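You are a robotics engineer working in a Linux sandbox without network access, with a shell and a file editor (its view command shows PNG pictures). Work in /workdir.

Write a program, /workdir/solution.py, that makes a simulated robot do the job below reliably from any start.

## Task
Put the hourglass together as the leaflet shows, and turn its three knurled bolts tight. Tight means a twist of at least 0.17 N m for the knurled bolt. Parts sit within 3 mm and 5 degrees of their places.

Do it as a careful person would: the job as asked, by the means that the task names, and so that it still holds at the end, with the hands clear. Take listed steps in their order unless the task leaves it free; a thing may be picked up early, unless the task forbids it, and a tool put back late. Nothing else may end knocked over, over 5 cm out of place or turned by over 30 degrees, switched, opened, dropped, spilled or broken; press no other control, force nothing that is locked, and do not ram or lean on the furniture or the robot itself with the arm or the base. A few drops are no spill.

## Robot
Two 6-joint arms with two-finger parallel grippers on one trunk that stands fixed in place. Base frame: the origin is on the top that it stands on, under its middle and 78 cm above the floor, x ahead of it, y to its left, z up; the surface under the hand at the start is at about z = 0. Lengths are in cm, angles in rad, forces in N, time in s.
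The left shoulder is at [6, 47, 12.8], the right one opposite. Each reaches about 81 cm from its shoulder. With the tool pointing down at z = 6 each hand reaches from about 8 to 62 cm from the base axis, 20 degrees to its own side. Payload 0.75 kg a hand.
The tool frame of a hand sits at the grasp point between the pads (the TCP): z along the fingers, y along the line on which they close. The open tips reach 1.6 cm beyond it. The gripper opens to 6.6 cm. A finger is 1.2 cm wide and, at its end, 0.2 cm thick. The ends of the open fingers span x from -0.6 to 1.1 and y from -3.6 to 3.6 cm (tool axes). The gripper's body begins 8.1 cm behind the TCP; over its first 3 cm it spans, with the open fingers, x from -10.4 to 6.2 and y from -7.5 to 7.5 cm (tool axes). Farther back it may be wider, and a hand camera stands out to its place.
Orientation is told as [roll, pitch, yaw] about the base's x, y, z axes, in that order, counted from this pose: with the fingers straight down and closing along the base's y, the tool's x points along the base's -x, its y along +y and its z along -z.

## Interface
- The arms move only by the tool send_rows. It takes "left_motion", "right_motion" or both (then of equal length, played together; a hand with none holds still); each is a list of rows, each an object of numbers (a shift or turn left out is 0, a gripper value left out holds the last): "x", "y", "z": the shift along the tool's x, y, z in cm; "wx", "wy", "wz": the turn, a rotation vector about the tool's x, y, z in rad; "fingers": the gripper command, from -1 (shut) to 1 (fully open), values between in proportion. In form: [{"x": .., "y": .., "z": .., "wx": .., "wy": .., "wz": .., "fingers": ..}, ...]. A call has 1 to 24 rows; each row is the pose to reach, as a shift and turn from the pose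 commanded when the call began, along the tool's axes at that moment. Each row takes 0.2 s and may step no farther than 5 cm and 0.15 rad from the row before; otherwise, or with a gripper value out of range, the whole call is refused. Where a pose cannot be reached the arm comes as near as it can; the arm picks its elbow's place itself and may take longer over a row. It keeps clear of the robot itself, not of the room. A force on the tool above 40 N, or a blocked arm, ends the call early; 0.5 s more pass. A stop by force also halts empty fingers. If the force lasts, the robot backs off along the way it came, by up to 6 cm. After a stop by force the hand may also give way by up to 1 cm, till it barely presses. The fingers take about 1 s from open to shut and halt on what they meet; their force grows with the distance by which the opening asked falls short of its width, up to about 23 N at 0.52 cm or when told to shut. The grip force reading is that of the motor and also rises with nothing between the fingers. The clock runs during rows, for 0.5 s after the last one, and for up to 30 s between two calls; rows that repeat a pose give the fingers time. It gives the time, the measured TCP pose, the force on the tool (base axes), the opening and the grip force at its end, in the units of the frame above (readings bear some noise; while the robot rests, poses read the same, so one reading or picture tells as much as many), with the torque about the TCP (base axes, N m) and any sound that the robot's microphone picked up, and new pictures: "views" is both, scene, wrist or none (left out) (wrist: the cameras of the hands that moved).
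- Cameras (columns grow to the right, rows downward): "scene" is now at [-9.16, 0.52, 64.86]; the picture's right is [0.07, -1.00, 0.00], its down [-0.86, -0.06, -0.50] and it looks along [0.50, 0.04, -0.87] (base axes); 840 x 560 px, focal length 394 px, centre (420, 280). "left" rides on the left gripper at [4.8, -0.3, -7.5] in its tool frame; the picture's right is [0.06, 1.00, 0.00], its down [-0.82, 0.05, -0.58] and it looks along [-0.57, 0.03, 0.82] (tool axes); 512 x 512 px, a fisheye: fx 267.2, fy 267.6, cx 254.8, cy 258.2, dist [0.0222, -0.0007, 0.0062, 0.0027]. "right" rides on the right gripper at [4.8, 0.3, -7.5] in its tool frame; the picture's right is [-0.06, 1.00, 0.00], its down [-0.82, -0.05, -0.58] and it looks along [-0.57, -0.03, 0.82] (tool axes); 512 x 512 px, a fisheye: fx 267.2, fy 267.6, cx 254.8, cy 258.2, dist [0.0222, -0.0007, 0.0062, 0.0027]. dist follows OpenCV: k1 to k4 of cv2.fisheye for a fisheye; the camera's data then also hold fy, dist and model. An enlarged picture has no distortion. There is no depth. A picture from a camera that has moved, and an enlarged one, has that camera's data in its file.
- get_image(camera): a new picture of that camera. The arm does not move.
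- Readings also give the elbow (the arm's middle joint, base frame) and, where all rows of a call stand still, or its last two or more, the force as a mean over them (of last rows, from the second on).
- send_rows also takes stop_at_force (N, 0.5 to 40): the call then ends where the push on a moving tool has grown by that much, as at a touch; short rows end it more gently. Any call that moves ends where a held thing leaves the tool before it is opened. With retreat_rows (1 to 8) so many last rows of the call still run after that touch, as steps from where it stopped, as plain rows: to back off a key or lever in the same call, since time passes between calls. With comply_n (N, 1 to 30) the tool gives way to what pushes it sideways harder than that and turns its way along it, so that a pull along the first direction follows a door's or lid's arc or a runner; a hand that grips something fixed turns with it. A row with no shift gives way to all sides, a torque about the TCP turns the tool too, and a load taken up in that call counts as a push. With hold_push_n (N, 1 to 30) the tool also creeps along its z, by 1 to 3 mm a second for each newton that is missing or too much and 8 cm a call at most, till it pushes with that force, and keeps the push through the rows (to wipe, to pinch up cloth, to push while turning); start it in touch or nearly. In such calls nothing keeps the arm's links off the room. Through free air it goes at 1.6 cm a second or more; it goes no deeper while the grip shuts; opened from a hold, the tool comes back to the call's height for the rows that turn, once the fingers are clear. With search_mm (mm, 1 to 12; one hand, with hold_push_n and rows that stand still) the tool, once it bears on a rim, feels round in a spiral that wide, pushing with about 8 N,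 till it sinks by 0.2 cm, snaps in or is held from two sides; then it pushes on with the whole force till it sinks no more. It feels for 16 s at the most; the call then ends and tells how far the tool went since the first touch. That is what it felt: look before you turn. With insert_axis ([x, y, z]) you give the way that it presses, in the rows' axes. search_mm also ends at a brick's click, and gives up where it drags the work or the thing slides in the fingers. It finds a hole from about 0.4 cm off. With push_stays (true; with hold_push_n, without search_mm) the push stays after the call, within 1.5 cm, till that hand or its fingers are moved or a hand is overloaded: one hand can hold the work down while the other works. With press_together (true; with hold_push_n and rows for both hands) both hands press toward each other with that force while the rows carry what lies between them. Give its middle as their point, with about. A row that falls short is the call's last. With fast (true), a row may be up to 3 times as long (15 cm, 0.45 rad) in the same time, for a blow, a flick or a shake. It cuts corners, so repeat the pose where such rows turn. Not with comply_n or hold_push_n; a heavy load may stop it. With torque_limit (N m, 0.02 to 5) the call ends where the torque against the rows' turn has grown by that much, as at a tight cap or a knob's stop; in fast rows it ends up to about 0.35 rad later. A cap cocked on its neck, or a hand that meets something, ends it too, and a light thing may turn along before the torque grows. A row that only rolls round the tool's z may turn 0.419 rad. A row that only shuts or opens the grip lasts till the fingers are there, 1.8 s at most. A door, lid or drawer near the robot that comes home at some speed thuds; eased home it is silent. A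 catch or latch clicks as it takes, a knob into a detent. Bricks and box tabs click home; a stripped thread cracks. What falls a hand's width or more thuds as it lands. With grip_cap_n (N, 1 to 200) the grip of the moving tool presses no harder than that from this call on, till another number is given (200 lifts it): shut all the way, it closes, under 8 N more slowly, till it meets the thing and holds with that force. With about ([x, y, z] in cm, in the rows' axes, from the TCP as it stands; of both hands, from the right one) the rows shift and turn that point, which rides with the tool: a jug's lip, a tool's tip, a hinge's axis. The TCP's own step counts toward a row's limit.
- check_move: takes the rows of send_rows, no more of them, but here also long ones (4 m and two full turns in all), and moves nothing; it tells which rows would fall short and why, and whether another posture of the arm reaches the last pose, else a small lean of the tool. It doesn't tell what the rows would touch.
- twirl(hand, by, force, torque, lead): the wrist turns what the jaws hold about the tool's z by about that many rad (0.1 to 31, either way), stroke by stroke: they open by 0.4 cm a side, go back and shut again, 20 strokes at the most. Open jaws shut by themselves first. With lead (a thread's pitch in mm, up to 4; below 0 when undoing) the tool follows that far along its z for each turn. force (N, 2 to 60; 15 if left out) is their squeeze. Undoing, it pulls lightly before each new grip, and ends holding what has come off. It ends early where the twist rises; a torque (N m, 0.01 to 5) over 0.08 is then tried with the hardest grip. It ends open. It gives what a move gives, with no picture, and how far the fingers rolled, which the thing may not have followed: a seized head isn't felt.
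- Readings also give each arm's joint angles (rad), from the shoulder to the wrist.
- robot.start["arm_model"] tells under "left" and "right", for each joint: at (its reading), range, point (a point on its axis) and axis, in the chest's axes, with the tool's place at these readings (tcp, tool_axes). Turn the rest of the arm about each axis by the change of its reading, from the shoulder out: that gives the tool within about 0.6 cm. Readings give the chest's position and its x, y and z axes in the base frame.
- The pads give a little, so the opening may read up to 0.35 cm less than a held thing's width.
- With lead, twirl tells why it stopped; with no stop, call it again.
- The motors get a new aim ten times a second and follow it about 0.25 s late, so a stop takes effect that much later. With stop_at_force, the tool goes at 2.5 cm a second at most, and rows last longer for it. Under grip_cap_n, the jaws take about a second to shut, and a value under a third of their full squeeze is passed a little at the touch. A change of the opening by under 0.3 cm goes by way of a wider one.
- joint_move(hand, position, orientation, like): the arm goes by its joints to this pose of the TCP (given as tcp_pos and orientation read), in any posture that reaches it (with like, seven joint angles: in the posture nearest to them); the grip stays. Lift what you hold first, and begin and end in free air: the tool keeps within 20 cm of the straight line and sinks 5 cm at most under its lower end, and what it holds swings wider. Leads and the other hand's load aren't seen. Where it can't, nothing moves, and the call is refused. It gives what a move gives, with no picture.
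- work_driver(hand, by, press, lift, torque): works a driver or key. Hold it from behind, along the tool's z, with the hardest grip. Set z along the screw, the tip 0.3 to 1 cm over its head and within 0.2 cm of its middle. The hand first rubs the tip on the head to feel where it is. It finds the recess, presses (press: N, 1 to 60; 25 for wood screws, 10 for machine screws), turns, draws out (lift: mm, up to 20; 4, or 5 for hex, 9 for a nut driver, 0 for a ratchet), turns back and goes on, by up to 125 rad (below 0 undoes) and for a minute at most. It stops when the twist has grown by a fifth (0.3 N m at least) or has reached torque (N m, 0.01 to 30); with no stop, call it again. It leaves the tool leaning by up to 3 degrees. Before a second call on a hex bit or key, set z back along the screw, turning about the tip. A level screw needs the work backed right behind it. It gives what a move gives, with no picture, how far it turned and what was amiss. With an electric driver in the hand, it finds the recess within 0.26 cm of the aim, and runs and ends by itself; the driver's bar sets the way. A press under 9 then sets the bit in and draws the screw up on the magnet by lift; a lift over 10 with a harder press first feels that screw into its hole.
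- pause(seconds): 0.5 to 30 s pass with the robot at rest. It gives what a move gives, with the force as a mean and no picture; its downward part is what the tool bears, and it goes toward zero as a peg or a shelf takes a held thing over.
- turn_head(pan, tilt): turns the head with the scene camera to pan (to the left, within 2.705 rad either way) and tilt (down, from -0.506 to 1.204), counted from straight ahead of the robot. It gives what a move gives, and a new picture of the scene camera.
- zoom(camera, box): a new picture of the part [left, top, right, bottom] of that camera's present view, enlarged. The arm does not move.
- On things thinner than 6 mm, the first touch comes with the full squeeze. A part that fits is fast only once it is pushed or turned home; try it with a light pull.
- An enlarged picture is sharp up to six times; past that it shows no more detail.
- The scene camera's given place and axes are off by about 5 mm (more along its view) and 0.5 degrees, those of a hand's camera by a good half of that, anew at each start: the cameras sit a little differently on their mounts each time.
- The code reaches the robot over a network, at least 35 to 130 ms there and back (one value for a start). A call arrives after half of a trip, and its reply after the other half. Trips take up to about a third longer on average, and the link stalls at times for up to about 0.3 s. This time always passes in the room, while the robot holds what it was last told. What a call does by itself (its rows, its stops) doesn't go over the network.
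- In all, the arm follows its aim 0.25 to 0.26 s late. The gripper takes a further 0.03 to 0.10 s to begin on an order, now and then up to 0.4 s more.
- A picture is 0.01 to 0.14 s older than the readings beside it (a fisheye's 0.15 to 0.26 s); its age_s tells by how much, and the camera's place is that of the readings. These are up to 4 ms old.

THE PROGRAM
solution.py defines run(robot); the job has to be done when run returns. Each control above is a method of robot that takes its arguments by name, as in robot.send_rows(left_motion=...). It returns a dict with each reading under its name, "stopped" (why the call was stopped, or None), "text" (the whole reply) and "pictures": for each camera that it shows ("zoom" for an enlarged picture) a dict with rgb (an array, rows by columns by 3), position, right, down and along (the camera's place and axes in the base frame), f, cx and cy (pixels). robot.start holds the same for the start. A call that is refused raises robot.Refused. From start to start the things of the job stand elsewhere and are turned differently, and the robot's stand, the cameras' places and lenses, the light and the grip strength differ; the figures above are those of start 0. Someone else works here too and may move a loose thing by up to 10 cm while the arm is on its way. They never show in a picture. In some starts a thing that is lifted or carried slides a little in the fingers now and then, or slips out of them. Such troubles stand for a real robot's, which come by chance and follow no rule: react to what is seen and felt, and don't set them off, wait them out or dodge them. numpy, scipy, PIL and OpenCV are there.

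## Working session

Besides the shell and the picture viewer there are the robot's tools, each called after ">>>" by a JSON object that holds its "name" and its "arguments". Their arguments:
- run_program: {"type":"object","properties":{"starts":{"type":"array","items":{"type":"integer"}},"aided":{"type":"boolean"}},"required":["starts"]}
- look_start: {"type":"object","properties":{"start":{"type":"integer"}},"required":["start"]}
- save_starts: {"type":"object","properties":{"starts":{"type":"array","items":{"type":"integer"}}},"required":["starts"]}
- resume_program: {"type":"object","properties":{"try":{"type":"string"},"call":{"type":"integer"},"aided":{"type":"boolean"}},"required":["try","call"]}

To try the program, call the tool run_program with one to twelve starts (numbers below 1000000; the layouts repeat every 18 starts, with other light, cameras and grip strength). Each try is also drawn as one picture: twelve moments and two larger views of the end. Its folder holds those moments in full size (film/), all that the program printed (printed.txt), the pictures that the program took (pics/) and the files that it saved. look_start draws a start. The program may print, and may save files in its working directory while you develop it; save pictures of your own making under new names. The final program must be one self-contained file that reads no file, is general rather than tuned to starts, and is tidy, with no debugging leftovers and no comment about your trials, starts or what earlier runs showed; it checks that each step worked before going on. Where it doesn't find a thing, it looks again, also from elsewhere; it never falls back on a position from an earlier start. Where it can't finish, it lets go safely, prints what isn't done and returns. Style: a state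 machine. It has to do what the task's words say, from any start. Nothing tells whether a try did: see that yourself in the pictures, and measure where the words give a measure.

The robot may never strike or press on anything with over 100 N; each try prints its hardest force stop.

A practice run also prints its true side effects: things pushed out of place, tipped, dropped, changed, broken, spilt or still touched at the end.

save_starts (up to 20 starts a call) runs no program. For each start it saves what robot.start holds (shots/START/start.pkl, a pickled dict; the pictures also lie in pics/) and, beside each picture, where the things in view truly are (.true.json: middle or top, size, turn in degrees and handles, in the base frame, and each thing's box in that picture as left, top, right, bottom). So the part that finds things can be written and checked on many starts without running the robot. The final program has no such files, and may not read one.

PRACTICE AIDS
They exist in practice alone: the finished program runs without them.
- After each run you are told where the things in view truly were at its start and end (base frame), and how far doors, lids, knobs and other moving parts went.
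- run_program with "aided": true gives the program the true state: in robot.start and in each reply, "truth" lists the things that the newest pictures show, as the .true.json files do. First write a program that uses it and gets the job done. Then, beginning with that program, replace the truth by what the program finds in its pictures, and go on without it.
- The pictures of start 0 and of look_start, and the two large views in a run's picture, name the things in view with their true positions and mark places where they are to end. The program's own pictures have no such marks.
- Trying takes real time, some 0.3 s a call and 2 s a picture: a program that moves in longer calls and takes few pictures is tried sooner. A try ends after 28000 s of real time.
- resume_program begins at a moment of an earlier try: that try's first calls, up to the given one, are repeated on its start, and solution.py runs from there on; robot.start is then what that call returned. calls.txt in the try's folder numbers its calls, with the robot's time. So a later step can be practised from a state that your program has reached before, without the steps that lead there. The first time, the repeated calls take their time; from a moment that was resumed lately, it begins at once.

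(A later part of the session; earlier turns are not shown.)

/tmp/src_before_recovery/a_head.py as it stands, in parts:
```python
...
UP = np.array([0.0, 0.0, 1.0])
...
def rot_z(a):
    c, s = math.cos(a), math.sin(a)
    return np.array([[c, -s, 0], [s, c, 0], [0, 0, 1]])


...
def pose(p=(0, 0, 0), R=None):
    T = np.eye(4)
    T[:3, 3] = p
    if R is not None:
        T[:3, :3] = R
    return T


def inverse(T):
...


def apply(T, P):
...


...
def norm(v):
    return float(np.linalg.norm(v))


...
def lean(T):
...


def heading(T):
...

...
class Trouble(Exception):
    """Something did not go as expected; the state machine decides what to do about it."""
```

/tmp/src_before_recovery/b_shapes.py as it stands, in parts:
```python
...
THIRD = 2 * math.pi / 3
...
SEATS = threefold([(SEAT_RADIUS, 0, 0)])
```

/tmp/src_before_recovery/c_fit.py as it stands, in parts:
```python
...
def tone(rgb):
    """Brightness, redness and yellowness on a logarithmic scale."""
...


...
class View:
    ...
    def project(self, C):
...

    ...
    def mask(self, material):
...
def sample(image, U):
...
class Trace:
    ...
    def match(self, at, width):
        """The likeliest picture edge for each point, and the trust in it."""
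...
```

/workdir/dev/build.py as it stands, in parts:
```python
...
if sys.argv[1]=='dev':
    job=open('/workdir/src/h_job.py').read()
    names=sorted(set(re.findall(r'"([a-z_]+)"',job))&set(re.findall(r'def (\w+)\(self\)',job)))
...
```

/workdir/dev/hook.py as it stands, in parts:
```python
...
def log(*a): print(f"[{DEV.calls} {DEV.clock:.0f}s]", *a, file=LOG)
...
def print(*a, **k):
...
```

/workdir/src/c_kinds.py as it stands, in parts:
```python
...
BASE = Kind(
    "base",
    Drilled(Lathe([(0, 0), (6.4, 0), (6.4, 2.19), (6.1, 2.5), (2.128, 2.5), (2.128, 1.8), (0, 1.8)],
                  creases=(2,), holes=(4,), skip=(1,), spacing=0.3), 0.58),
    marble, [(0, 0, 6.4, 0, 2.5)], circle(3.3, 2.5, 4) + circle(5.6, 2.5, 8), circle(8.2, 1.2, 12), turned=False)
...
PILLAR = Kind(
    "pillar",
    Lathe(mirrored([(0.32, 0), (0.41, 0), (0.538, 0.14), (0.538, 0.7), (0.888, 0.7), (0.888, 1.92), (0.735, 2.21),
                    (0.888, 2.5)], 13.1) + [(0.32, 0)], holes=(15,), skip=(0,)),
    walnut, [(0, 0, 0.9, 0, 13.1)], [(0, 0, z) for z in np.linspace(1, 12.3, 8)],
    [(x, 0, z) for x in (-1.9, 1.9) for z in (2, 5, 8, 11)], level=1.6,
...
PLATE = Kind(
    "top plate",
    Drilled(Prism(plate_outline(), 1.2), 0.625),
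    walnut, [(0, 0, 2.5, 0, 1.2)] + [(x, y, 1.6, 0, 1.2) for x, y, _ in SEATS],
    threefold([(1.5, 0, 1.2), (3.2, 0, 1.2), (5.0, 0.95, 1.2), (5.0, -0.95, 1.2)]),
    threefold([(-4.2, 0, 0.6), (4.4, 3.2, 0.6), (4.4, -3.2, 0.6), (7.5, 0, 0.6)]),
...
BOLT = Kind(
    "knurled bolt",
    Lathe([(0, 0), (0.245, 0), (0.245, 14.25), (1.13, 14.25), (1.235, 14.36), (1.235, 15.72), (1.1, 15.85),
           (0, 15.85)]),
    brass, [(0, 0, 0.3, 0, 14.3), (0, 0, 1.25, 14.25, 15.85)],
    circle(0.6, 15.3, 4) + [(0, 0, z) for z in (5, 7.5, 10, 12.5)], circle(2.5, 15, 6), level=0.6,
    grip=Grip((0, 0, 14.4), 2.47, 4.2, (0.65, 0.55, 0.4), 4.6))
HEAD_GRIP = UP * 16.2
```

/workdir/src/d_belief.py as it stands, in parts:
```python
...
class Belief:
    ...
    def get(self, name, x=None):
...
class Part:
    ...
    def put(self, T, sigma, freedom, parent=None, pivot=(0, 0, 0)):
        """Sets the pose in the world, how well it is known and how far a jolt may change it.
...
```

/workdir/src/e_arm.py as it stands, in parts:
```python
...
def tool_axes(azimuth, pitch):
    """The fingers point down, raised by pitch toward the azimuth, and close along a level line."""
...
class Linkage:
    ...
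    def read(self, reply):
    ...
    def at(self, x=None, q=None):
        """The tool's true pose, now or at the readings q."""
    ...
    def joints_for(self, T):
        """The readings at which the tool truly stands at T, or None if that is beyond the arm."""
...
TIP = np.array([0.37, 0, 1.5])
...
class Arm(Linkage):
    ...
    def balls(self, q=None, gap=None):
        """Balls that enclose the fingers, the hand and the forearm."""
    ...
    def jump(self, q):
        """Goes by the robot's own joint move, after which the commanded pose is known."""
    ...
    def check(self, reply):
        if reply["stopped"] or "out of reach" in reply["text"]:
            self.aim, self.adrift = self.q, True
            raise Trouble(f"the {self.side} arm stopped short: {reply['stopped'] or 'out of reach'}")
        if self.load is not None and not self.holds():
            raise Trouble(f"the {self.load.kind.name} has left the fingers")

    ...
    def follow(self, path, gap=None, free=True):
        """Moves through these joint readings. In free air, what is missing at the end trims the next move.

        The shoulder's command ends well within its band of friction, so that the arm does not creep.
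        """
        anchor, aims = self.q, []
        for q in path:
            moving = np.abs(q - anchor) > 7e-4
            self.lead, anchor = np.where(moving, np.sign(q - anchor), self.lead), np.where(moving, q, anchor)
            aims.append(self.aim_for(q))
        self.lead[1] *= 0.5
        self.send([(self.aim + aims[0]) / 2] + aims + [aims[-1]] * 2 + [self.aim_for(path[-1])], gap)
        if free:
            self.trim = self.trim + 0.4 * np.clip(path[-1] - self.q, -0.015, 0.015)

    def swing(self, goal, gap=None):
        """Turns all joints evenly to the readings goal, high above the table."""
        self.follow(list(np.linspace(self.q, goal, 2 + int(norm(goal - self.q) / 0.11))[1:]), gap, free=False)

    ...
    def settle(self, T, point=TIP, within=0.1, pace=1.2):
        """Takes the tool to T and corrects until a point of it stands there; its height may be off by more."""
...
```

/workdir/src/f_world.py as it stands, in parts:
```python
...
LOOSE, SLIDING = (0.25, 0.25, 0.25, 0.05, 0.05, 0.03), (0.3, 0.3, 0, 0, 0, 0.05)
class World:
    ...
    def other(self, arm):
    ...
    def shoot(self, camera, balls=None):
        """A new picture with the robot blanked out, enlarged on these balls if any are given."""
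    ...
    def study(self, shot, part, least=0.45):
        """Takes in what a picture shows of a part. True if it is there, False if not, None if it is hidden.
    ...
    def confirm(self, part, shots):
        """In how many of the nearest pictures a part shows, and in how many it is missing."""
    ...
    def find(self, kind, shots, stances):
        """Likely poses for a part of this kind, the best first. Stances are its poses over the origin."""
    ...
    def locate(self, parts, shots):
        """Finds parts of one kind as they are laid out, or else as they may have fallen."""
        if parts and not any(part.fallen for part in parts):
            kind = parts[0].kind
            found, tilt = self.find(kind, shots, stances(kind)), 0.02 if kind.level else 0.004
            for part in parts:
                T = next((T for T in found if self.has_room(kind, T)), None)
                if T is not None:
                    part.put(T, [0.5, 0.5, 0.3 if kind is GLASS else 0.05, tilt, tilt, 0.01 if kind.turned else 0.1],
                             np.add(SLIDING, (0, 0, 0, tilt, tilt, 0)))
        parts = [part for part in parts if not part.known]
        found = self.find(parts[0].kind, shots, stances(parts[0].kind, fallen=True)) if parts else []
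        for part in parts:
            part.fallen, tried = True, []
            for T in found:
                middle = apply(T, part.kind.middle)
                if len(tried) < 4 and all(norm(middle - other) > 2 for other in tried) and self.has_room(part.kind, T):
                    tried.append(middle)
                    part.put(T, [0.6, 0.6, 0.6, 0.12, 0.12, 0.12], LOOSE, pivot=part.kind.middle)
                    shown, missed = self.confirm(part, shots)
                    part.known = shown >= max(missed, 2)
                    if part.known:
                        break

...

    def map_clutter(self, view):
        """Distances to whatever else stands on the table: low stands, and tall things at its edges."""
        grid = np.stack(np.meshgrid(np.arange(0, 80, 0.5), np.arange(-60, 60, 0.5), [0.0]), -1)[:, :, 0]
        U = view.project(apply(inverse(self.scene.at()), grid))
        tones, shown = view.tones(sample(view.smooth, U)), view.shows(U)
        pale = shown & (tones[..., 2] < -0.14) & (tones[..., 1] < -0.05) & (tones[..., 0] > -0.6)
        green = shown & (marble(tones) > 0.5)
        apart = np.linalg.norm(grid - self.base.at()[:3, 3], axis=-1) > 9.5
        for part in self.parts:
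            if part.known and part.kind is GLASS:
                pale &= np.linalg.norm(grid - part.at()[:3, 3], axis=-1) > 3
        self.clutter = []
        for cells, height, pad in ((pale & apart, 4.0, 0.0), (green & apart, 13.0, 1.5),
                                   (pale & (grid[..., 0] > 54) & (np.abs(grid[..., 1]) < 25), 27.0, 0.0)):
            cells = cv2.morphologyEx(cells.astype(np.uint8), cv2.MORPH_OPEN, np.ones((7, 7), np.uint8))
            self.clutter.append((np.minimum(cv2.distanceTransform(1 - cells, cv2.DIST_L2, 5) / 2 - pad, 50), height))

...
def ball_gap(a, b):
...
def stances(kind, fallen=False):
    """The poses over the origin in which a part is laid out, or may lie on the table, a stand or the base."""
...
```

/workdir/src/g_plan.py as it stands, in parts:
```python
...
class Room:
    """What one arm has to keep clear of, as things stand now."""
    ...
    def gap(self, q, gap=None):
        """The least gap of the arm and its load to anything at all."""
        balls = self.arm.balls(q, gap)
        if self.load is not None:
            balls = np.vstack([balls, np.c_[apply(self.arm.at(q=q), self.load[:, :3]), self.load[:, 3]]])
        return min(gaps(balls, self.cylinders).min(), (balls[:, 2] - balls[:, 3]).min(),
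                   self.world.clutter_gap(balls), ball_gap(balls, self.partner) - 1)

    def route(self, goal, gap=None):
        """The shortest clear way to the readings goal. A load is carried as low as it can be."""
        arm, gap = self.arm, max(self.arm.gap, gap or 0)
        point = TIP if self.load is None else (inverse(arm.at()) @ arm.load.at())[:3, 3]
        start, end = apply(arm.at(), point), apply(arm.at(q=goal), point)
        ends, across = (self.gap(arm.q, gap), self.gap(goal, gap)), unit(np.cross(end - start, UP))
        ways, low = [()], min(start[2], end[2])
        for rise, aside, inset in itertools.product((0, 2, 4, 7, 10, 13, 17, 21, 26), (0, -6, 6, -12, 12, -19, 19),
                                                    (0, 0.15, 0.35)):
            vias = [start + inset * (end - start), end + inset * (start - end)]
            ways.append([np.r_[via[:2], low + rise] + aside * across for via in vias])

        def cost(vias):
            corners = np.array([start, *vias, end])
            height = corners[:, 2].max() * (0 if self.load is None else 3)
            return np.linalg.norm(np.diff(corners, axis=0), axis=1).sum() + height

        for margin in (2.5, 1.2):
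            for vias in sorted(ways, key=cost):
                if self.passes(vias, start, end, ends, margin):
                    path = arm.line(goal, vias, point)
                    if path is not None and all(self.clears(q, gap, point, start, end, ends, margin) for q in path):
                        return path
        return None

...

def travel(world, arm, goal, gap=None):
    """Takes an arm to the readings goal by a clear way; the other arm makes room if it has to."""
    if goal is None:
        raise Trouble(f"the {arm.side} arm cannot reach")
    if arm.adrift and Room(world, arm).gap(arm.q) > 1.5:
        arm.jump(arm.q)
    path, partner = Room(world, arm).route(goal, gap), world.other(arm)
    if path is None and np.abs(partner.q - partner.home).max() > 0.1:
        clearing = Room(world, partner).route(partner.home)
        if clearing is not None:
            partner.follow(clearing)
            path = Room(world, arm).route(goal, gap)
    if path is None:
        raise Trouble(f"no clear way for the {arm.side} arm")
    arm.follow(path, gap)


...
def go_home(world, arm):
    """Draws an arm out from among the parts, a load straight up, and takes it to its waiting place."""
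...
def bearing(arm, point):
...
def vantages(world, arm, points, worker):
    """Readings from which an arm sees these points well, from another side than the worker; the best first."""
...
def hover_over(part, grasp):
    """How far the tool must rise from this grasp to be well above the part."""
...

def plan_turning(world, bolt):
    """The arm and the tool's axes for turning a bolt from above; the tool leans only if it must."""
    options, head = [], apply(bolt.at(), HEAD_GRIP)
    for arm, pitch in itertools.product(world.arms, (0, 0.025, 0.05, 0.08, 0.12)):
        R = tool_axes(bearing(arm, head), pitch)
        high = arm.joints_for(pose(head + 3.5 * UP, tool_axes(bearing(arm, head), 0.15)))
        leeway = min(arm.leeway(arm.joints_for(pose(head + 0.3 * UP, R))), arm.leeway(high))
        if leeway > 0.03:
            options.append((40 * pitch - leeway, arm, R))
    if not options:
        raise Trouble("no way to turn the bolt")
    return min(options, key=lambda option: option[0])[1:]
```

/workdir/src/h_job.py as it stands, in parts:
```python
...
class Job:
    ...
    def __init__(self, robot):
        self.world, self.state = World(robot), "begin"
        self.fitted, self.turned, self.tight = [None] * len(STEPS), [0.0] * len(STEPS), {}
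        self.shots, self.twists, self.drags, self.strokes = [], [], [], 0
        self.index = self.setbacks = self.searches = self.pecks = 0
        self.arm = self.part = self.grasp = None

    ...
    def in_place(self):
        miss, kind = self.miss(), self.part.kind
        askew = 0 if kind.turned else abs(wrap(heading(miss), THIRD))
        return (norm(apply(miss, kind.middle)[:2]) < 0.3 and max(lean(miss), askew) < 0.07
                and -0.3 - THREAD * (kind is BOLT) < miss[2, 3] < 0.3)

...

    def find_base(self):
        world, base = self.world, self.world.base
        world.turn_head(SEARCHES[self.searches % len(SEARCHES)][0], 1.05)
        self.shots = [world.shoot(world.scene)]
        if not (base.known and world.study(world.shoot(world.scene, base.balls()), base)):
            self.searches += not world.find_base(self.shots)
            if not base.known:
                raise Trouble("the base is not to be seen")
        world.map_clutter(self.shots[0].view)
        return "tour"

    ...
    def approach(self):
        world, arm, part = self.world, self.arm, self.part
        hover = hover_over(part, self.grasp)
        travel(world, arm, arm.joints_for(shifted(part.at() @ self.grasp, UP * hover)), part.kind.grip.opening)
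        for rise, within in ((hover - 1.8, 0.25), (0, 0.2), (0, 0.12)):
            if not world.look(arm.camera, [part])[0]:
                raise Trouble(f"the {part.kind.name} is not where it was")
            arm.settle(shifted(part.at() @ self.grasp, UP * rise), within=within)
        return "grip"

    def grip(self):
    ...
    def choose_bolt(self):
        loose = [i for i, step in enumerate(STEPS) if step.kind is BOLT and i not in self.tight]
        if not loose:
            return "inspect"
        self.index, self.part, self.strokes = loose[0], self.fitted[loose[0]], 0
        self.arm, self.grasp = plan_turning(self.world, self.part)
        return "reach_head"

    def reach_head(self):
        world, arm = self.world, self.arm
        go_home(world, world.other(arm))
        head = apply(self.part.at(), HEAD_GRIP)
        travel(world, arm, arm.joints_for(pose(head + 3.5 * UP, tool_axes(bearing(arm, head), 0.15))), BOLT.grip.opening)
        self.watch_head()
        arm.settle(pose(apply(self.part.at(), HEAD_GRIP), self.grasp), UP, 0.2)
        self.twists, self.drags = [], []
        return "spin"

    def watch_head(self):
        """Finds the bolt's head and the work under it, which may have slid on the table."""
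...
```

```bash
cd /workdir; sed -n 1536,1672p runs/022_start5/log.txt | grep -v "move " | cut -c1-150 | awk 'NR<75 || /part|STATE|cork/'
```

```text
[713] PRINT setback at the bolt 2: the bolt's head is not to be seen
[713 1152s] STATE recover step 8 cpu 121 left knurled bolt 3
[714 1159s]   fingers l 4.20 -> 4.21 f 0.1 shift [ 0.04 -0.    0.02]
[715 1160s]   fingers r 4.20 -> 4.19 f 0.1 shift [-0.02 -0.05  0.01]
[718 1171s] STATE find_base step 8 cpu 121 left knurled bolt 3
[720 1171s]   see s base 1: False n 144 sup 0.10 sur 0.5 dbt 35.5 off [-0.21 -0.62 -0.  ] [ 0.    -0.    -0.007] (wide 0.10)
[721 1171s]   see s base 1: True n 109 sup 0.93 sur 1.3 dbt 13.8 off [ 0.52 -0.4   0.  ] [ 0.    -0.    -0.006] 
[721 1171s]   see s base 1: True n 126 sup 0.89 sur 0.0 dbt 8.2 off [ 0. -0.  0.] [-0. -0. -0.] 
[721 1171s] STATE tour step 8 cpu 122 left knurled bolt 3
[723 1175s]   see l base 1: True n 129 sup 0.84 sur 0.5 dbt 1.0 off [ 0.01 -0.05 -0.  ] [-0.001 -0.     0.   ] 
[725 1178s]   see l base 1: True n 114 sup 0.78 sur 0.4 dbt 1.1 off [-0.05  0.02 -0.  ] [ 0.     0.001 -0.   ] 
[727 1184s]   see l base 1: True n 102 sup 0.88 sur 0.7 dbt 1.1 off [-0.07 -0.06  0.02] [-0.001  0.001 -0.   ] 
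[730 1190s]   see l base 1: True n 126 sup 0.85 sur 0.7 dbt 1.0 off [-0.07 -0.03  0.06] [-0.     0.001  0.   ] 
[732 1196s]   see l base 1: True n 134 sup 0.83 sur 0.3 dbt 1.0 off [-0.03  0.02 -0.02] [ 0. -0. -0.] 
[735 1202s]   see r base 1: True n 115 sup 0.87 sur 1.0 dbt 1.1 off [ 0.14 -0.03  0.09] [ 0.    -0.003 -0.001] 
[737 1207s]   see r base 1: True n 134 sup 0.80 sur 0.4 dbt 1.0 off [ 0.   -0.04 -0.03] [-0.001  0.    -0.   ] 
[740 1214s]   see r base 1: True n 109 sup 0.84 sur 0.2 dbt 1.1 off [-0.01  0.02 -0.01] [0. 0. 0.] 
[742 1219s]   see r base 1: True n 110 sup 0.85 sur 0.5 dbt 1.1 off [ 0.06 -0.01  0.  ] [-0.    -0.001 -0.   ] 
[744 1224s]   see r base 1: True n 117 sup 0.89 sur 1.1 dbt 1.0 off [ 0.13 -0.01  0.15] [ 0.    -0.003 -0.   ] 
[745 1228s] STATE survey step 8 cpu 123 left knurled bolt 3
[745 1228s]   see r top plate 1: False n 100 sup 0.21 sur 1.0 dbt 2.0 off [-0.03  0.06 -0.01] [ 0.001 -0.    -0.033] (wide 0.20)
[745 1228s]   see r top plate 1: False n 99 sup 0.19 sur 1.2 dbt 2.1 off [ 0.03  0.11 -0.04] [ 0.002 -0.001 -0.031] (wide 0.22)
[745 1228s]   see l top plate 1: False n 106 sup 0.16 sur 0.6 dbt 2.0 off [ 0.02 -0.07 -0.03] [-0.001 -0.     0.009] (wide 0.21)
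[745 1228s]   see l top plate 1: False n 110 sup 0.14 sur 0.4 dbt 1.9 off [0.01 0.03 0.01] [ 0.001 -0.     0.011] (wide 0.16)
[745 1228s]   see r top plate 1: False n 106 sup 0.18 sur 0.7 dbt 1.5 off [-0.01  0.05 -0.02] [ 0.    -0.    -0.023] (wide 0.28)
[745 1228s]   see r pillar 1: False n 144 sup 0.29 sur 0.9 dbt 2.2 off [ 0.13  0.02 -0.01] [-0.001  0.011  0.008] (wide 0.32)
[745 1228s]   see r pillar 1: False n 170 sup 0.25 sur 0.8 dbt 1.5 off [-0.11 -0.09 -0.02] [ 0.002 -0.001 -0.015] (wide 0.43)
[745 1228s]   see l pillar 1: False n 85 sup 0.22 sur 0.4 dbt 2.1 off [ 0.01  0.04 -0.01] [ 0.    -0.003  0.005] (wide 0.24)
[745 1228s]   see l pillar 1: False n 83 sup 0.37 sur 1.9 dbt 2.2 off [-0.13 -0.32  0.08] [ 0.006 -0.001 -0.034] (wide 0.44)
[745 1228s]   see r pillar 1: False n 186 sup 0.57 sur 7.2 dbt 1.5 off [-1.29 -0.38 -0.06] [ 0.006 -0.029 -0.107] (wide 0.23)
[745 1228s]   see l pillar 2: False n 135 sup 0.08 sur 3.0 dbt 1.8 off [-0.35 -0.4   0.02] [ 0.001 -0.005 -0.058] (wide 0.22)
[745 1228s]   see l pillar 2: False n 142 sup 0.30 sur 4.9 dbt 1.4 off [-0.43  0.42  0.08] [-0.001 -0.014 -0.016] (wide 0.21)
[745 1228s]   see r pillar 2: False n 67 sup 0.08 sur 0.1 dbt 1.9 off [ 0.    0.01 -0.  ] [-0.     0.001  0.001] (wide 0.61)
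[745 1228s]   see r pillar 2: False n 50 sup 0.06 sur 0.1 dbt 2.2 off [-0.01  0.   -0.01] [ 0.    -0.001 -0.   ] (wide 0.21)
[745 1228s]   see l pillar 2: False n 189 sup 0.58 sur 7.6 dbt 1.6 off [-1.28 -0.87  0.14] [ 0.    -0.013 -0.148] (wide 0.59)
[745 1228s]   see r pillar 3: False n 147 sup 0.21 sur 1.7 dbt 1.6 off [-0.03  0.23  0.01] [-0.001  0.002 -0.016] (wide 0.20)
[745 1228s]   see l pillar 3: False n 150 sup 0.20 sur 2.4 dbt 1.6 off [ 0.37  0.11 -0.04] [-0.    -0.001 -0.041] (wide 0.18)
[745 1228s]   see r pillar 3: False n 148 sup 0.16 sur 2.3 dbt 1.5 off [0.36 0.09 0.06] [ 0.001  0.    -0.041] (wide 0.61)
[745 1228s]   see l pillar 3: True n 178 sup 0.50 sur 3.9 dbt 1.4 off [ 0.41  0.57 -0.15] [-0.     0.004 -0.083] (wide 0.52)
[745 1228s]   see r pillar 3: True n 161 sup 0.61 sur 2.7 dbt 1.1 off [ 0.31 -0.17  0.07] [ 0.    -0.001 -0.012] (wide 0.65)
[745 1228s]   see r knurled bolt 1: False n 174 sup 0.10 sur 0.3 dbt 2.7 off [-0.03  0.02 -0.01] [-0.003  0.001 -0.003] (wide 0.34)
[745 1228s]   see r knurled bolt 1: False n 162 sup 0.30 sur 6.1 dbt 1.9 off [-0.61  0.98 -0.2 ] [-0.051 -0.028 -0.079] (wide 0.31)
[745 1228s]   see l knurled bolt 1: False n 88 sup 0.10 sur 0.5 dbt 2.4 off [ 0.    0.07 -0.02] [-0.005 -0.    -0.003] (wide 0.38)
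[745 1228s]   see l knurled bolt 1: False n 93 sup 0.06 sur 0.3 dbt 2.4 off [-0.02  0.05 -0.01] [-0.002 -0.    -0.005] (wide 0.51)
[745 1228s]   see r knurled bolt 1: False n 172 sup 0.43 sur 5.6 dbt 1.7 off [-0.51  0.9  -0.18] [-0.06  -0.017 -0.062] (wide 0.46)
[745 1228s]   see l knurled bolt 2: False n 164 sup 0.21 sur 0.5 dbt 2.1 off [ 0.01  0.05 -0.01] [-0.004 -0.001  0.003] (wide 0.21)
[745 1228s]   see l knurled bolt 2: False n 172 sup 0.23 sur 1.5 dbt 1.6 off [ 0.14  0.14 -0.03] [-0.005  0.001  0.011] (wide 0.23)
[745 1228s]   see r knurled bolt 2: False n 131 sup 0.08 sur 0.3 dbt 1.9 off [-0.02 -0.02 -0.02] [ 0.003  0.001 -0.   ] (wide 0.08)
[745 1228s]   see r knurled bolt 2: False n 86 sup 0.07 sur 0.6 dbt 2.2 off [ 0.03 -0.11  0.01] [ 0.004 -0.    -0.011] (wide 0.51)
[745 1228s]   see l knurled bolt 2: False n 173 sup 0.14 sur 0.4 dbt 1.7 off [ 0.02  0.04 -0.03] [-0.003 -0.     0.001] (wide 0.34)
[745 1228s]   see r knurled bolt 3: False n 50 sup 0.18 sur 0.6 dbt 2.4 off [-0.1  -0.04 -0.03] [ 0.001 -0.001  0.013] (wide 0.20)
[745 1228s]   see l knurled bolt 3: False n 50 sup 0.06 sur 0.4 dbt 2.3 off [-0.06 -0.03  0.03] [ 0.001 -0.001  0.007] (wide 0.30)
[745 1228s]   see r knurled bolt 3: False n 50 sup 0.22 sur 1.0 dbt 2.0 off [-0.01 -0.1  -0.06] [0.002 0.001 0.002] (wide 0.38)
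[745 1228s]   see l knurled bolt 3: False n 50 sup 0.04 sur 0.5 dbt 2.0 off [ 0.07  0.05 -0.02] [-0.001  0.001 -0.01 ] (wide 0.31)
[745 1228s]   see r knurled bolt 3: True n 50 sup 0.56 sur 0.9 dbt 1.5 off [ 0.05 -0.09  0.04] [ 0.002 -0.    -0.003] (wide 0.65)
[745 1228s]   see r sand glass 1: True n 209 sup 0.77 sur 0.4 dbt 1.2 off [-0.03  0.03  0.  ] [0.001 0.001 0.   ] 
[745 1228s]   see r sand glass 1: False n 209 sup 0.43 sur 1.1 dbt 0.4 off [ 0.02 -0.03 -0.04] [-0.001 -0.001  0.   ] (wide 0.44)
[745 1228s]   see l sand glass 1: True n 200 sup 0.71 sur 0.5 dbt 1.2 off [ 0.02 -0.01  0.02] [ 0.    -0.001 -0.001] 
[745 1228s]   see l sand glass 1: True n 210 sup 0.46 sur 0.3 dbt 0.4 off [-0.    0.   -0.01] [ 0.001 -0.001 -0.001] (wide 0.46)
[745 1228s]   see r sand glass 1: True n 240 sup 0.67 sur 1.7 dbt 0.3 off [ 0.04 -0.02  0.04] [ 0.001 -0.001 -0.003] (wide 0.67)
[745 1228s]   see r cork ring 1: False n 97 sup 0.23 sur 0.6 dbt 0.4 off [0.   0.01 0.01] [-0.  0.  0.] (wide 0.22)
[745 1228s]   see r cork ring 1: False n 97 sup 0.23 sur 1.2 dbt 0.4 off [ 0.01  0.04 -0.04] [-0.001  0.     0.   ] (wide 0.24)
[745 1228s]   see l cork ring 1: False n 96 sup 0.19 sur 0.8 dbt 0.4 off [ 0.02 -0.    0.01] [-0.     0.     0.001] (wide 0.19)
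[745 1228s]   see l cork ring 1: False n 97 sup 0.28 sur 0.4 dbt 0.4 off [ 0.01 -0.01  0.01] [ 0.  0. -0.] (wide 0.28)
[745 1228s]   see r cork ring 1: False n 98 sup 0.14 sur 0.5 dbt 0.3 off [0.   0.01 0.01] [-0.  0. -0.] (wide 0.14)
[745 1228s]   see r cork ring 2: hidden
[745 1228s]   see r cork ring 2: hidden
[745 1228s]   see l cork ring 2: hidden
[745 1228s]   see l cork ring 2: hidden
[745 1228s]   see r cork ring 2: hidden
[745 1228s]   see l cork ring 2: hidden
[745 1228s]   see l cork ring 2: hidden
[745 1228s]   see r cork ring 2: hidden
[745 1228s]   see r cork ring 2: hidden
[745 1228s]   see l cork ring 2: hidden
[745 1228s]   see s cork ring 2: hidden
[745 1228s]   part base 1 [22.5  0.6  1.2]
[745 1228s]   part top plate 1 None
[745 1228s]   part pillar 1 [18.4  2.4  8.5]
[745 1228s]   part pillar 2 [26.3  3.2  7.6]
[745 1228s]   part pillar 3 [17.9  0.7  8.4]
[745 1228s]   part knurled bolt 1 None
[745 1228s]   part knurled bolt 2 None
[745 1228s]   part knurled bolt 3 [17.9  0.7  9.5]
[745 1228s]   part sand glass 1 [22.6  0.6  8. ]
[745 1228s]   part cork ring 1 [ 25.3 -27.4   0.8]
[745 1228s]   part cork ring 2 [22.5  0.6  2.6]
[745 1228s] STATE choose step 8 cpu 162 left knurled bolt 3
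[746 1228s]   grasp right cork ring 1 tool z [ 0.15 -0.26 -0.96] q [ 1.02  0.07  2.25 -0.38  0.95  2.28]
[746 1228s] STATE approach step 2 cpu 162 right cork ring 1
```

```bash
cd /workdir; for s in 1 2 3 5 7; do ls -l --time-style=full-iso runs/022_start$s/ov | sed -n '2p;$p' | awk '{print $7,$9}' | tr '\n' ' '; ls runs/022_start$s/pics | wc -l; done; du -sh runs; df -h /workdir | tail -1; grep -h "TWISTS\|TRUTH" runs/022_start2/log.txt runs/022_start7/log.txt | cut -c1-200
```

```text
01:05:35.870784538 0005_scene.jpg 01:19:46.616325201 0305_right.jpg 292
01:05:34.155133760 0005_scene.jpg 01:50:58.320222158 0868_scene_313.jpg 558
01:05:35.842784539 0005_scene.jpg 01:24:46.383151948 0409_scene.jpg 330
01:06:09.694783019 0005_scene.jpg 01:57:48.988194008 0911_right_746.jpg 702
01:05:32.834784674 0005_scene.jpg 01:48:14.119337582 0843_scene_315.jpg 570
4.1G	runs
/dev/vda        252G  5.5G   76G   7% /
[523 842s]   TRUTH base [26.1, -9.0, 1.3] -87.0 t0; bolt [23.6, -5.2, 9.6] -46.0 t0; bolt [30.7, -8.8, 9.6] -60.0 t0; bolt [24.0, -13.1, 9.6] -44.0 t0
[618 990s]   TRUTH base [26.6, -9.5, 1.3] -84.0 t0; bolt [23.9, -5.7, 9.6] -44.0 t0; bolt [31.2, -9.0, 9.1] -49.0 t0; bolt [24.7, -13.7, 9.6] -41.0 t0
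[628 1004s]   TWISTS [0.3] drag 0.020 turned 37.8
[629 1004s]   TRUTH base [26.6, -9.5, 1.3] -84.0 t0; bolt [23.9, -5.7, 9.6] -44.0 t0; bolt [31.2, -9.0, 9.1] -49.0 t0; bolt [24.7, -13.7, 9.6] -41.0 t0
[636 1014s]   TRUTH base [26.6, -9.5, 1.3] -84.0 t0; bolt [23.9, -5.7, 9.6] -44.0 t0; bolt [31.2, -9.0, 9.1] -49.0 t0; bolt [24.7, -13.7, 9.6] -41.0 t0
[724 1149s]   TRUTH base [25.1, -9.1, 1.3] -88.0 t0; bolt [22.6, -5.2, 9.1] -21.0 t0; bolt [29.6, -8.9, 9.1] -52.0 t0; bolt [22.9, -13.1, 9.6] -45.0 t0
[735 1163s]   TWISTS [0.28] drag 0.010 turned 37.8
[736 1163s]   TRUTH base [25.1, -9.1, 1.3] -88.0 t0; bolt [22.6, -5.2, 9.1] -22.0 t0; bolt [29.6, -8.9, 9.1] -52.0 t0; bolt [22.9, -13.1, 9.6] -45.0 t0
[743 1174s]   TRUTH base [25.1, -9.1, 1.3] -88.0 t0; bolt [22.6, -5.2, 9.1] -22.0 t0; bolt [29.6, -8.9, 9.1] -52.0 t0; bolt [22.9, -13.1, 9.6] -45.0 t0
[842 1326s]   TRUTH base [24.3, -8.8, 1.3] -99.0 t0; bolt [22.6, -4.5, 9.1] -33.0 t0; bolt [28.8, -9.5, 9.1] -63.0 t0; bolt [21.4, -12.3, 9.1] -28.0 t0
[852 1339s]   TWISTS [0.33] drag 0.010 turned 37.8
[853 1339s]   TRUTH base [24.2, -8.7, 1.3] -100.0 t0; bolt [22.6, -4.4, 9.1] -34.0 t0; bolt [28.8, -9.5, 9.1] -64.0 t0; bolt [21.3, -12.2, 9.1] -30.0 t0
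[517 778s]   TRUTH base [22.0, -3.5, 1.3] 167.0 t0; bolt [18.6, -0.4, 9.6] -65.0 t0; bolt [21.0, -8.0, 9.6] -64.0 t0; bolt [26.4, -2.1, 9.6] -59.0 t0
[598 902s]   TRUTH base [22.5, -3.6, 1.3] 171.0 t0; bolt [18.9, -0.7, 9.6] -61.0 t0; bolt [21.8, -8.1, 9.6] -59.0 t0; bolt [26.8, -1.9, 9.1] -18.0 t0
[610 916s]   TWISTS [0.3] drag 0.010 turned 37.2
[611 916s]   TRUTH base [22.5, -3.6, 1.3] 171.0 t0; bolt [18.9, -0.7, 9.6] -61.0 t0; bolt [21.8, -8.1, 9.6] -59.0 t0; bolt [26.8, -1.9, 9.1] -24.0 t0
[619 935s]   TRUTH base [22.5, -3.6, 1.3] 171.0 t0; bolt [18.9, -0.7, 9.6] -61.0 t0; bolt [21.8, -8.1, 9.6] -59.0 t0; bolt [26.8, -1.9, 9.1] -24.0 t0
[702 1059s]   TRUTH base [21.4, -3.5, 1.3] 161.0 t0; bolt [18.4, 0.0, 9.1] -39.0 t0; bolt [19.9, -7.8, 9.6] -70.0 t0; bolt [25.9, -2.6, 9.1] -35.0 t0
[709 1067s]   TWISTS [0.3] drag 0.020 turned 37.5
[710 1067s]   TRUTH base [21.4, -3.5, 1.3] 161.0 t0; bolt [18.4, 0.0, 9.1] -46.0 t0; bolt [19.9, -7.8, 9.6] -70.0 t0; bolt [25.9, -2.6, 9.1] -34.0 t0
[718 1085s]   TRUTH base [21.4, -3.5, 1.3] 161.0 t0; bolt [18.4, 0.0, 9.1] -46.0 t0; bolt [19.9, -7.8, 9.6] -70.0 t0; bolt [25.9, -2.6, 9.1] -34.0 t0
[819 1236s]   TRUTH base [20.8, -3.2, 1.3] 154.0 t0; bolt [18.2, 0.6, 9.1] -52.0 t0; bolt [18.8, -7.3, 9.1] -48.0 t0; bolt [25.4, -2.9, 9.1] -41.0 t0
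[827 1246s]   TWISTS [0.32] drag 0.030 turned 37.5
[828 1246s]   TRUTH base [20.8, -3.2, 1.3] 154.0 t0; bolt [18.2, 0.6, 9.1] -53.0 t0; bolt [18.8, -7.3, 9.1] -52.0 t0; bolt [25.4, -2.9, 9.1] -41.0 t0
```

```bash
cd /workdir; python3 - <<'E'
import re
for s in (2,7,5):
    last=None;out=[]
    pk={}
    for l in open(f'runs/022_start{s}/log.txt'):
        m=re.match(r'\[(\d+) (\d+)s\] STATE (\w+) step (\d+)',l)
        if m:
            if m[3]=='peck': pk[int(m[4])]=pk.get(int(m[4]),0)+1
            if m[3] in('choose','choose_bolt','inspect','report'): out.append(f"{m[3][:8]}:{m[1]}/{m[2]}")
    print(s,' '.join(out),pk)
E
grep -h "gap" runs/022_start2/log.txt | grep -i "sound\|thud" | head; grep -h CALL runs/022_start*/log.txt | grep -v "other arm" | cut -c1-400
```

```text
2 choose:33/71 choose:70/117 choose:108/205 choose:152/272 choose:195/334 choose:247/416 choose:292/482 choose:336/548 choose:381/622 choose:422/684 choose:476/764 choose:517/827 choose_b:517/827 choose_b:632/1009 choose_b:739/1168 choose_b:856/1345 inspect:856/1345 report:868/1381 {}
7 choose:32/67 choose:71/118 choose:112/170 choose:163/226 choose:201/280 choose:239/336 choose:285/395 choose:324/489 choose:367/553 choose:412/620 choose:458/686 choose:511/762 choose_b:511/762 choose_b:614/922 choose_b:713/1072 choose_b:831/1251 inspect:831/1251 report:843/1288 {2: 1}
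5 choose:32/69 choose:70/121 choose:145/247 choose:145/247 choose:182/303 choose:225/363 choose:275/432 choose:314/492 choose:348/561 choose:386/613 choose:432/682 choose:507/821 choose:507/821 choose:557/900 choose_b:557/900 choose_b:659/1061 choose:745/1228 choose:780/1336 choose:814/1433 choose:841/1527 choose:876/1640 choose:911/1742 report:914/1767 {}
[222 395s]   CALL send_rows {} -> stopped in row 5 (left hand): the force on the tool passed its limit at 42 N (the readings are from after the stop); the commanded pose is now the measured one | left joints allow a turn about the tool's z of: [2.967, -2.967] stops so far: 5, the hardest at 45 N stopped in row 5 (left hand): the force on the tool passed its limit at 42 N (the readings are from aft
```

```bash
cd /workdir; python3 - <<'E'
import re
def sub(f,a,b,n=1):
    s=open(f).read(); assert s.count(a)>=1,(f,a); assert n==0 or s.count(a)==n,(f,a,s.count(a)); open(f,'w').write(s.replace(a,b))
A,W,P,J='src/e_arm.py','src/f_world.py','src/g_plan.py','src/h_job.py'
sub(A,'''        if reply["stopped"] or "out of reach" in reply["text"]:
            self.aim, self.adrift = self.q, True
''','''        """A stop sets the commanded poses of both arms to the measured ones."""
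        if reply["stopped"] or "out of reach" in reply["text"]:
            for arm in self.link.arms if reply["stopped"] else [self]:
                arm.aim, arm.adrift = arm.q, True
''')
sub(A,'''        if free:
            self.trim = self.trim + 0.4 * np.clip(path[-1] - self.q, -0.015, 0.015)
''','''        if free:
            self.trim = self.trim + 0.4 * np.clip(path[-1] - self.q, -0.015, 0.015)
            if norm(apply(self.at(), TIP) - apply(self.at(q=path[-1]), TIP)) > 1.3 + self.adrift:
                self.adrift = True
                raise Trouble(f"the {self.side} arm did not get where it was sent")
''')
sub(A,'''        self.follow(list(np.linspace(self.q, goal, 2 + int(norm(goal - self.q) / 0.11))[1:]), gap, free=False)''',
'''        if self.adrift:
            self.jump(self.q)
        self.follow(list(np.linspace(self.q, goal, 2 + int(norm(goal - self.q) / 0.11))[1:]), gap, free=False)''')
sub(P,'ball_gap(balls, self.partner) - 1)','ball_gap(balls, self.partner) - 2.5)')
sub(P,'''        ways, low = [()], min(start[2], end[2])
''','''        if ball_gap(arm.balls(goal, gap), self.partner) < 4:
            return None
        ways, low = [()], min(start[2], end[2])
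''')
sub(P,'''def travel(world, arm, goal, gap=None):
    """Takes an arm to the readings goal by a clear way; the other arm makes room if it has to."""
    if goal is None:
        raise Trouble(f"the {arm.side} arm cannot reach")
    if arm.adrift and Room(world, arm).gap(arm.q) > 1.5:
        arm.jump(arm.q)
    path, partner = Room(world, arm).route(goal, gap), world.other(arm)
    if path is None and np.abs(partner.q - partner.home).max() > 0.1:
        clearing = Room(world, partner).route(partner.home)
        if clearing is not None:
            partner.follow(clearing)
            path = Room(world, arm).route(goal, gap)
    if path is None:
        raise Trouble(f"no clear way for the {arm.side} arm")
    arm.follow(path, gap)
''','''def try_travel(world, arm, goal, gap=None):
    """Takes an arm to the readings goal if there is a clear way, and tells whether there was."""
    if arm.adrift and Room(world, arm).gap(arm.q) > 0.5:
        arm.jump(arm.q)
    path = None if goal is None else Room(world, arm).route(goal, gap)
    if path is not None:
        arm.follow(path, gap)
    return path is not None


def travel(world, arm, goal, gap=None):
    """Takes an arm to the readings goal by a clear way; the other arm makes room if it has to."""
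    partner = world.other(arm)
    if not (try_travel(world, arm, goal, gap)
            or (try_travel(world, partner, partner.home) and try_travel(world, arm, goal, gap))):
        raise Trouble(f"no clear way for the {arm.side} arm")
''')
sub(P,'''    if arm.adrift and Room(world, arm).gap(arm.q) > 1.5:
        arm.jump(arm.q)
    for q in itertools.islice(vantages(world, arm, points, worker), 4):
        path = Room(world, arm).route(q, 6.6)
        if path is not None:
            return arm.follow(path, 6.6)
''','''    return any(try_travel(world, arm, q, 6.6) for q in itertools.islice(vantages(world, arm, points, worker), 4))
''')
sub(J,'''        hover = hover_over(part, self.grasp)
        travel(''','''        hover = hover_over(part, self.grasp)
        go_home(world, world.other(arm))
        travel(''')
sub(J,'''        return (norm(apply(miss, kind.middle)[:2]) < 0.3 and max(lean(miss), askew) < 0.07
                and -0.3''','''        return (norm(apply(miss, kind.middle)[:2]) < 0.6 and max(lean(miss), askew) < 0.1
                and -0.3''')
sub(J,'''        self.watch_head()
        arm.settle(pose(apply(self.part.at(), HEAD_GRIP), self.grasp), UP, 0.2)
''','''        for rise in (1.6, 0):
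            self.watch_head()
            R = tool_axes(bearing(arm, head), max(self.pitch, 0.05 * rise))
            arm.settle(pose(apply(self.part.at(), HEAD_GRIP) + 1.7 * rise * UP, R), UP, 0.2)
''')
sub(J,'self.arm, self.grasp = plan_turning','self.arm, self.pitch = plan_turning')
sub(J,'self.arm = self.part = self.grasp = None','self.arm = self.part = self.grasp = self.pitch = None')
sub(P,'options.append((40 * pitch - leeway, arm, R))','options.append((40 * pitch - leeway, arm, pitch))')
sub(P,"The arm and the tool's axes for turning","The arm and the tool's pitch for turning")
sub(W,'''                             np.add(SLIDING, (0, 0, 0, tilt, tilt, 0)))
''','''                             np.add(SLIDING, (0, 0, 0, tilt, tilt, 0)))
                    self.confirm(part, shots)
''')
E
grep -n "reach_head" -A14 src/h_job.py | sed -n 15,40p
```

```text
353-    def watch_head(self):
354-        """Finds the bolt's head and the work under it, which may have slid on the table."""
355-        world, frame = self.world, self.frame()
```

```bash
cd /workdir; python3 - <<'E'
import re
def sub(f,a,b,n=1):
    s=open(f).read(); assert s.count(a)>=1,(f,a); assert n==0 or s.count(a)==n,(f,a,s.count(a)); open(f,'w').write(s.replace(a,b))
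A,W,P,J='src/e_arm.py','src/f_world.py','src/g_plan.py','src/h_job.py'
sub(J,'''        head = apply(self.part.at(), HEAD_GRIP)
        travel(world, arm, arm.joints_for(pose(head + 3.5 * UP, tool_axes(bearing(arm, head), 0.15))), BOLT.grip.opening)
        for rise in (1.6, 0):
            self.watch_head()
            R = tool_axes(bearing(arm, head), max(self.pitch, 0.05 * rise))
            arm.settle(pose(apply(self.part.at(), HEAD_GRIP) + 1.7 * rise * UP, R), UP, 0.2)
''','''        travel(world, arm, arm.joints_for(over_head(arm, self.part, *HEAD_HOVER)), BOLT.grip.opening)
        for rise, pitch in (HEAD_HOVER, (0, self.pitch)):
            self.watch_head()
            arm.settle(over_head(arm, self.part, rise, pitch), UP, 0.25)
''')
s=open(P).read(); i=s.index('def plan_turning')
s=s[:i]+'''def over_head(arm, bolt, rise, pitch):
    head = apply(bolt.at(), HEAD_GRIP)
    return pose(head + rise * UP, tool_axes(bearing(arm, head), pitch))


def plan_turning(world, bolt):
    """The arm and the tool's pitch for turning a bolt from above; the tool leans only if it must."""
    options = []
    for arm, pitch in itertools.product(world.arms, (0, 0.025, 0.05, 0.08, 0.12)):
        leeway = min(arm.leeway(arm.joints_for(over_head(arm, bolt, *stop))) for stop in (HEAD_HOVER, (0.3, pitch)))
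        if leeway > 0.03:
            options.append((40 * pitch - leeway, arm, pitch))
    if not options:
        raise Trouble("no way to turn the bolt")
    return min(options, key=lambda option: option[0])[1:]
'''
open(P,'w').write(s)
sub('src/c_kinds.py','HEAD_GRIP = UP * 16.2','''
# Where the tool stands on a bolt to turn it, and its rise and pitch when it waits above.
HEAD_GRIP, HEAD_HOVER = UP * 16.2, (3.5, 0.15)''')
s=open(W).read(); i=s.index('    def find_base'); j=s.index('    def map_clutter')
s=s[:i]+'''    def find_base(self, whole):
        """Finds the base in the scene camera, turned so that its holes, or the pillars in them, show best."""
        base, before = self.base, heading(self.base.at()) if self.base.name in self.belief.slots else 0.0
        frame = [p for p in self.parts if p.known and p.parent is base and p.kind in (PILLAR, PLATE)]
        for T in self.find(BASE, [whole], stances(BASE))[:1]:
            base.put(T @ pose(R=rot_z(before)), [0.5, 0.5, 0.02, 0.002, 0.002, 0.1], SLIDING)
            close = self.shoot(self.scene, base.balls())
            self.study(close, base, least=0.3)
            T, turns = base.at(), np.linspace(-THIRD / 2, THIRD / 2, 120, False) * (3 if frame else 1)
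            if frame:
                spots = np.vstack([apply(inverse(T) @ p.at(), p.kind.stencil[:p.kind.inside]) for p in frame])
                view, merit = whole.view, cv2.GaussianBlur(whole.view.mask(walnut), (0, 0), 2)
            else:
                spots = SEATS + 2.4 * UP
                view, merit = close.view, -tone(cv2.GaussianBlur(close.view.smooth, (0, 0), 5))[..., 0]
            U = view.project(apply(inverse(self.scene.at()) @ T, [spots @ rot_z(a).T for a in turns]))
            best = turns[(sample(merit, U).mean(1) - 0.03 * np.abs(turns)).argmax()]
            base.put(T @ pose(R=rot_z(best)), [0.3, 0.3, 0.02, 0.002, 0.002, 0.04], SLIDING)
            if self.study(close, base):
                return True
        base.known = False
        return False

'''+s[j:]
open(W,'w').write(s)
sub(J,'world.find_base(self.shots)','world.find_base(self.shots[0])')
E
awk 'NR>1600 && NR<1672' runs/022_start5/log.txt | grep "cork ring 1" | cut -c1-150; grep -n "def hides" -B2 -A12 src/b_shapes.py | head -70
```

```text
[745 1228s]   see r cork ring 1: False n 97 sup 0.23 sur 0.6 dbt 0.4 off [0.   0.01 0.01] [-0.  0.  0.] (wide 0.22)
[745 1228s]   see r cork ring 1: False n 97 sup 0.23 sur 1.2 dbt 0.4 off [ 0.01  0.04 -0.04] [-0.001  0.     0.   ] (wide 0.24)
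[745 1228s]   see l cork ring 1: False n 96 sup 0.19 sur 0.8 dbt 0.4 off [ 0.02 -0.    0.01] [-0.     0.     0.001] (wide 0.19)
[745 1228s]   see l cork ring 1: False n 97 sup 0.28 sur 0.4 dbt 0.4 off [ 0.01 -0.01  0.01] [ 0.  0. -0.] (wide 0.28)
[745 1228s]   see r cork ring 1: False n 98 sup 0.14 sur 0.5 dbt 0.3 off [0.   0.01 0.01] [-0.  0. -0.] (wide 0.14)
[745 1228s]   part cork ring 1 [ 25.3 -27.4   0.8]
[746 1228s]   grasp right cork ring 1 tool z [ 0.15 -0.26 -0.96] q [ 1.02  0.07  2.25 -0.38  0.95  2.28]
54-        return np.vstack(found)
55-
56:    def hides(self, P, eye):
57-        """Which of the points P the solid hides from eye."""
58-        d = unit(eye - P)
59-        far = np.linalg.norm(eye - P, axis=1)
60-        hidden = np.zeros(len(P), bool)
61-        dd, pd, pp = (d[:, :2] ** 2).sum(1), (P[:, :2] * d[:, :2]).sum(1), (P[:, :2] ** 2).sum(1)
62-        with np.errstate(divide="ignore", invalid="ignore"):
63-            for (r0, z0), (r1, z1) in zip(self.profile, self.profile[1:]):
64-                if abs(z1 - z0) < 1e-6:
65-                    t = (z0 - P[:, 2]) / d[:, 2]
66-                    rr = pp + 2 * t * pd + t * t * dd
67-                    hidden |= (t > 0.05) & (t < far) & ((rr - r0 * r0) * (rr - r1 * r1) < 0)
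68-                    continue
--
97-        return np.vstack([top[facing != (eye[2] > self.height)], bottom[facing != (eye[2] < 0)]])
98-
99:    def hides(self, P, eye):
100-        d = eye - P
101-        rel = self.corners[None] - P[:, None, :2]
102-        with np.errstate(divide="ignore", invalid="ignore"):
103-            det = d[:, None, 0] * self.sides[:, 1] - d[:, None, 1] * self.sides[:, 0]
104-            t = (rel[..., 0] * self.sides[:, 1] - rel[..., 1] * self.sides[:, 0]) / det
105-            s = (rel[..., 0] * d[:, None, 1] - rel[..., 1] * d[:, None, 0]) / det
106-            z = P[:, None, 2] + t * d[:, None, 2]
107-            crossing = (s >= 0) & (s < 1)
108-            hidden = (crossing & (t > 0.003) & (t < 1) & (z > 0) & (z < self.height)).any(1)
109-            for level in (0, self.height):
110-                at = (level - P[:, 2]) / d[:, 2]
111-                inside = (crossing & (t > at[:, None])).sum(1) % 2 == 1
--
127-        return np.vstack([self.solid.edges(eye), self.rims[:len(self.rims) * int(eye[2] > self.height)]])
128-
129:    def hides(self, P, eye):
130-        top = P + (eye - P) * ((self.height - P[:, 2]) / (eye[2] - P[:, 2]))[:, None]
131-        off = np.maximum(*(np.linalg.norm(Q[:, None, :2] - SEATS[:, :2], axis=-1) for Q in (P, top)))
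132-        return self.solid.hides(P, eye) & (off.min(1) > self.hole_radius - 0.05)
133-
134-
135-class Vessel:
136-    """A clear solid with an opaque filling."""
137-
138-    def __init__(self, wall, filling):
139-        self.wall, self.filling, self.height = wall, filling, wall.height
140-
141-    def edges(self, eye):
--
145-        return np.vstack([self.filling.edges(eye), wall])
146-
147:    def hides(self, P, eye):
148-        return self.filling.hides(P, eye)
149-
150-
151-def mirrored(half, height):
152-    return half + [(r, height - z) for r, z in reversed(half) if z < height / 2]
153-
154-
155-def threefold(points):
156-    return np.vstack([np.array(points) @ rot_z(k * THIRD).T for k in range(3)])
157-
158-
159-THIRD = 2 * math.pi / 3
```

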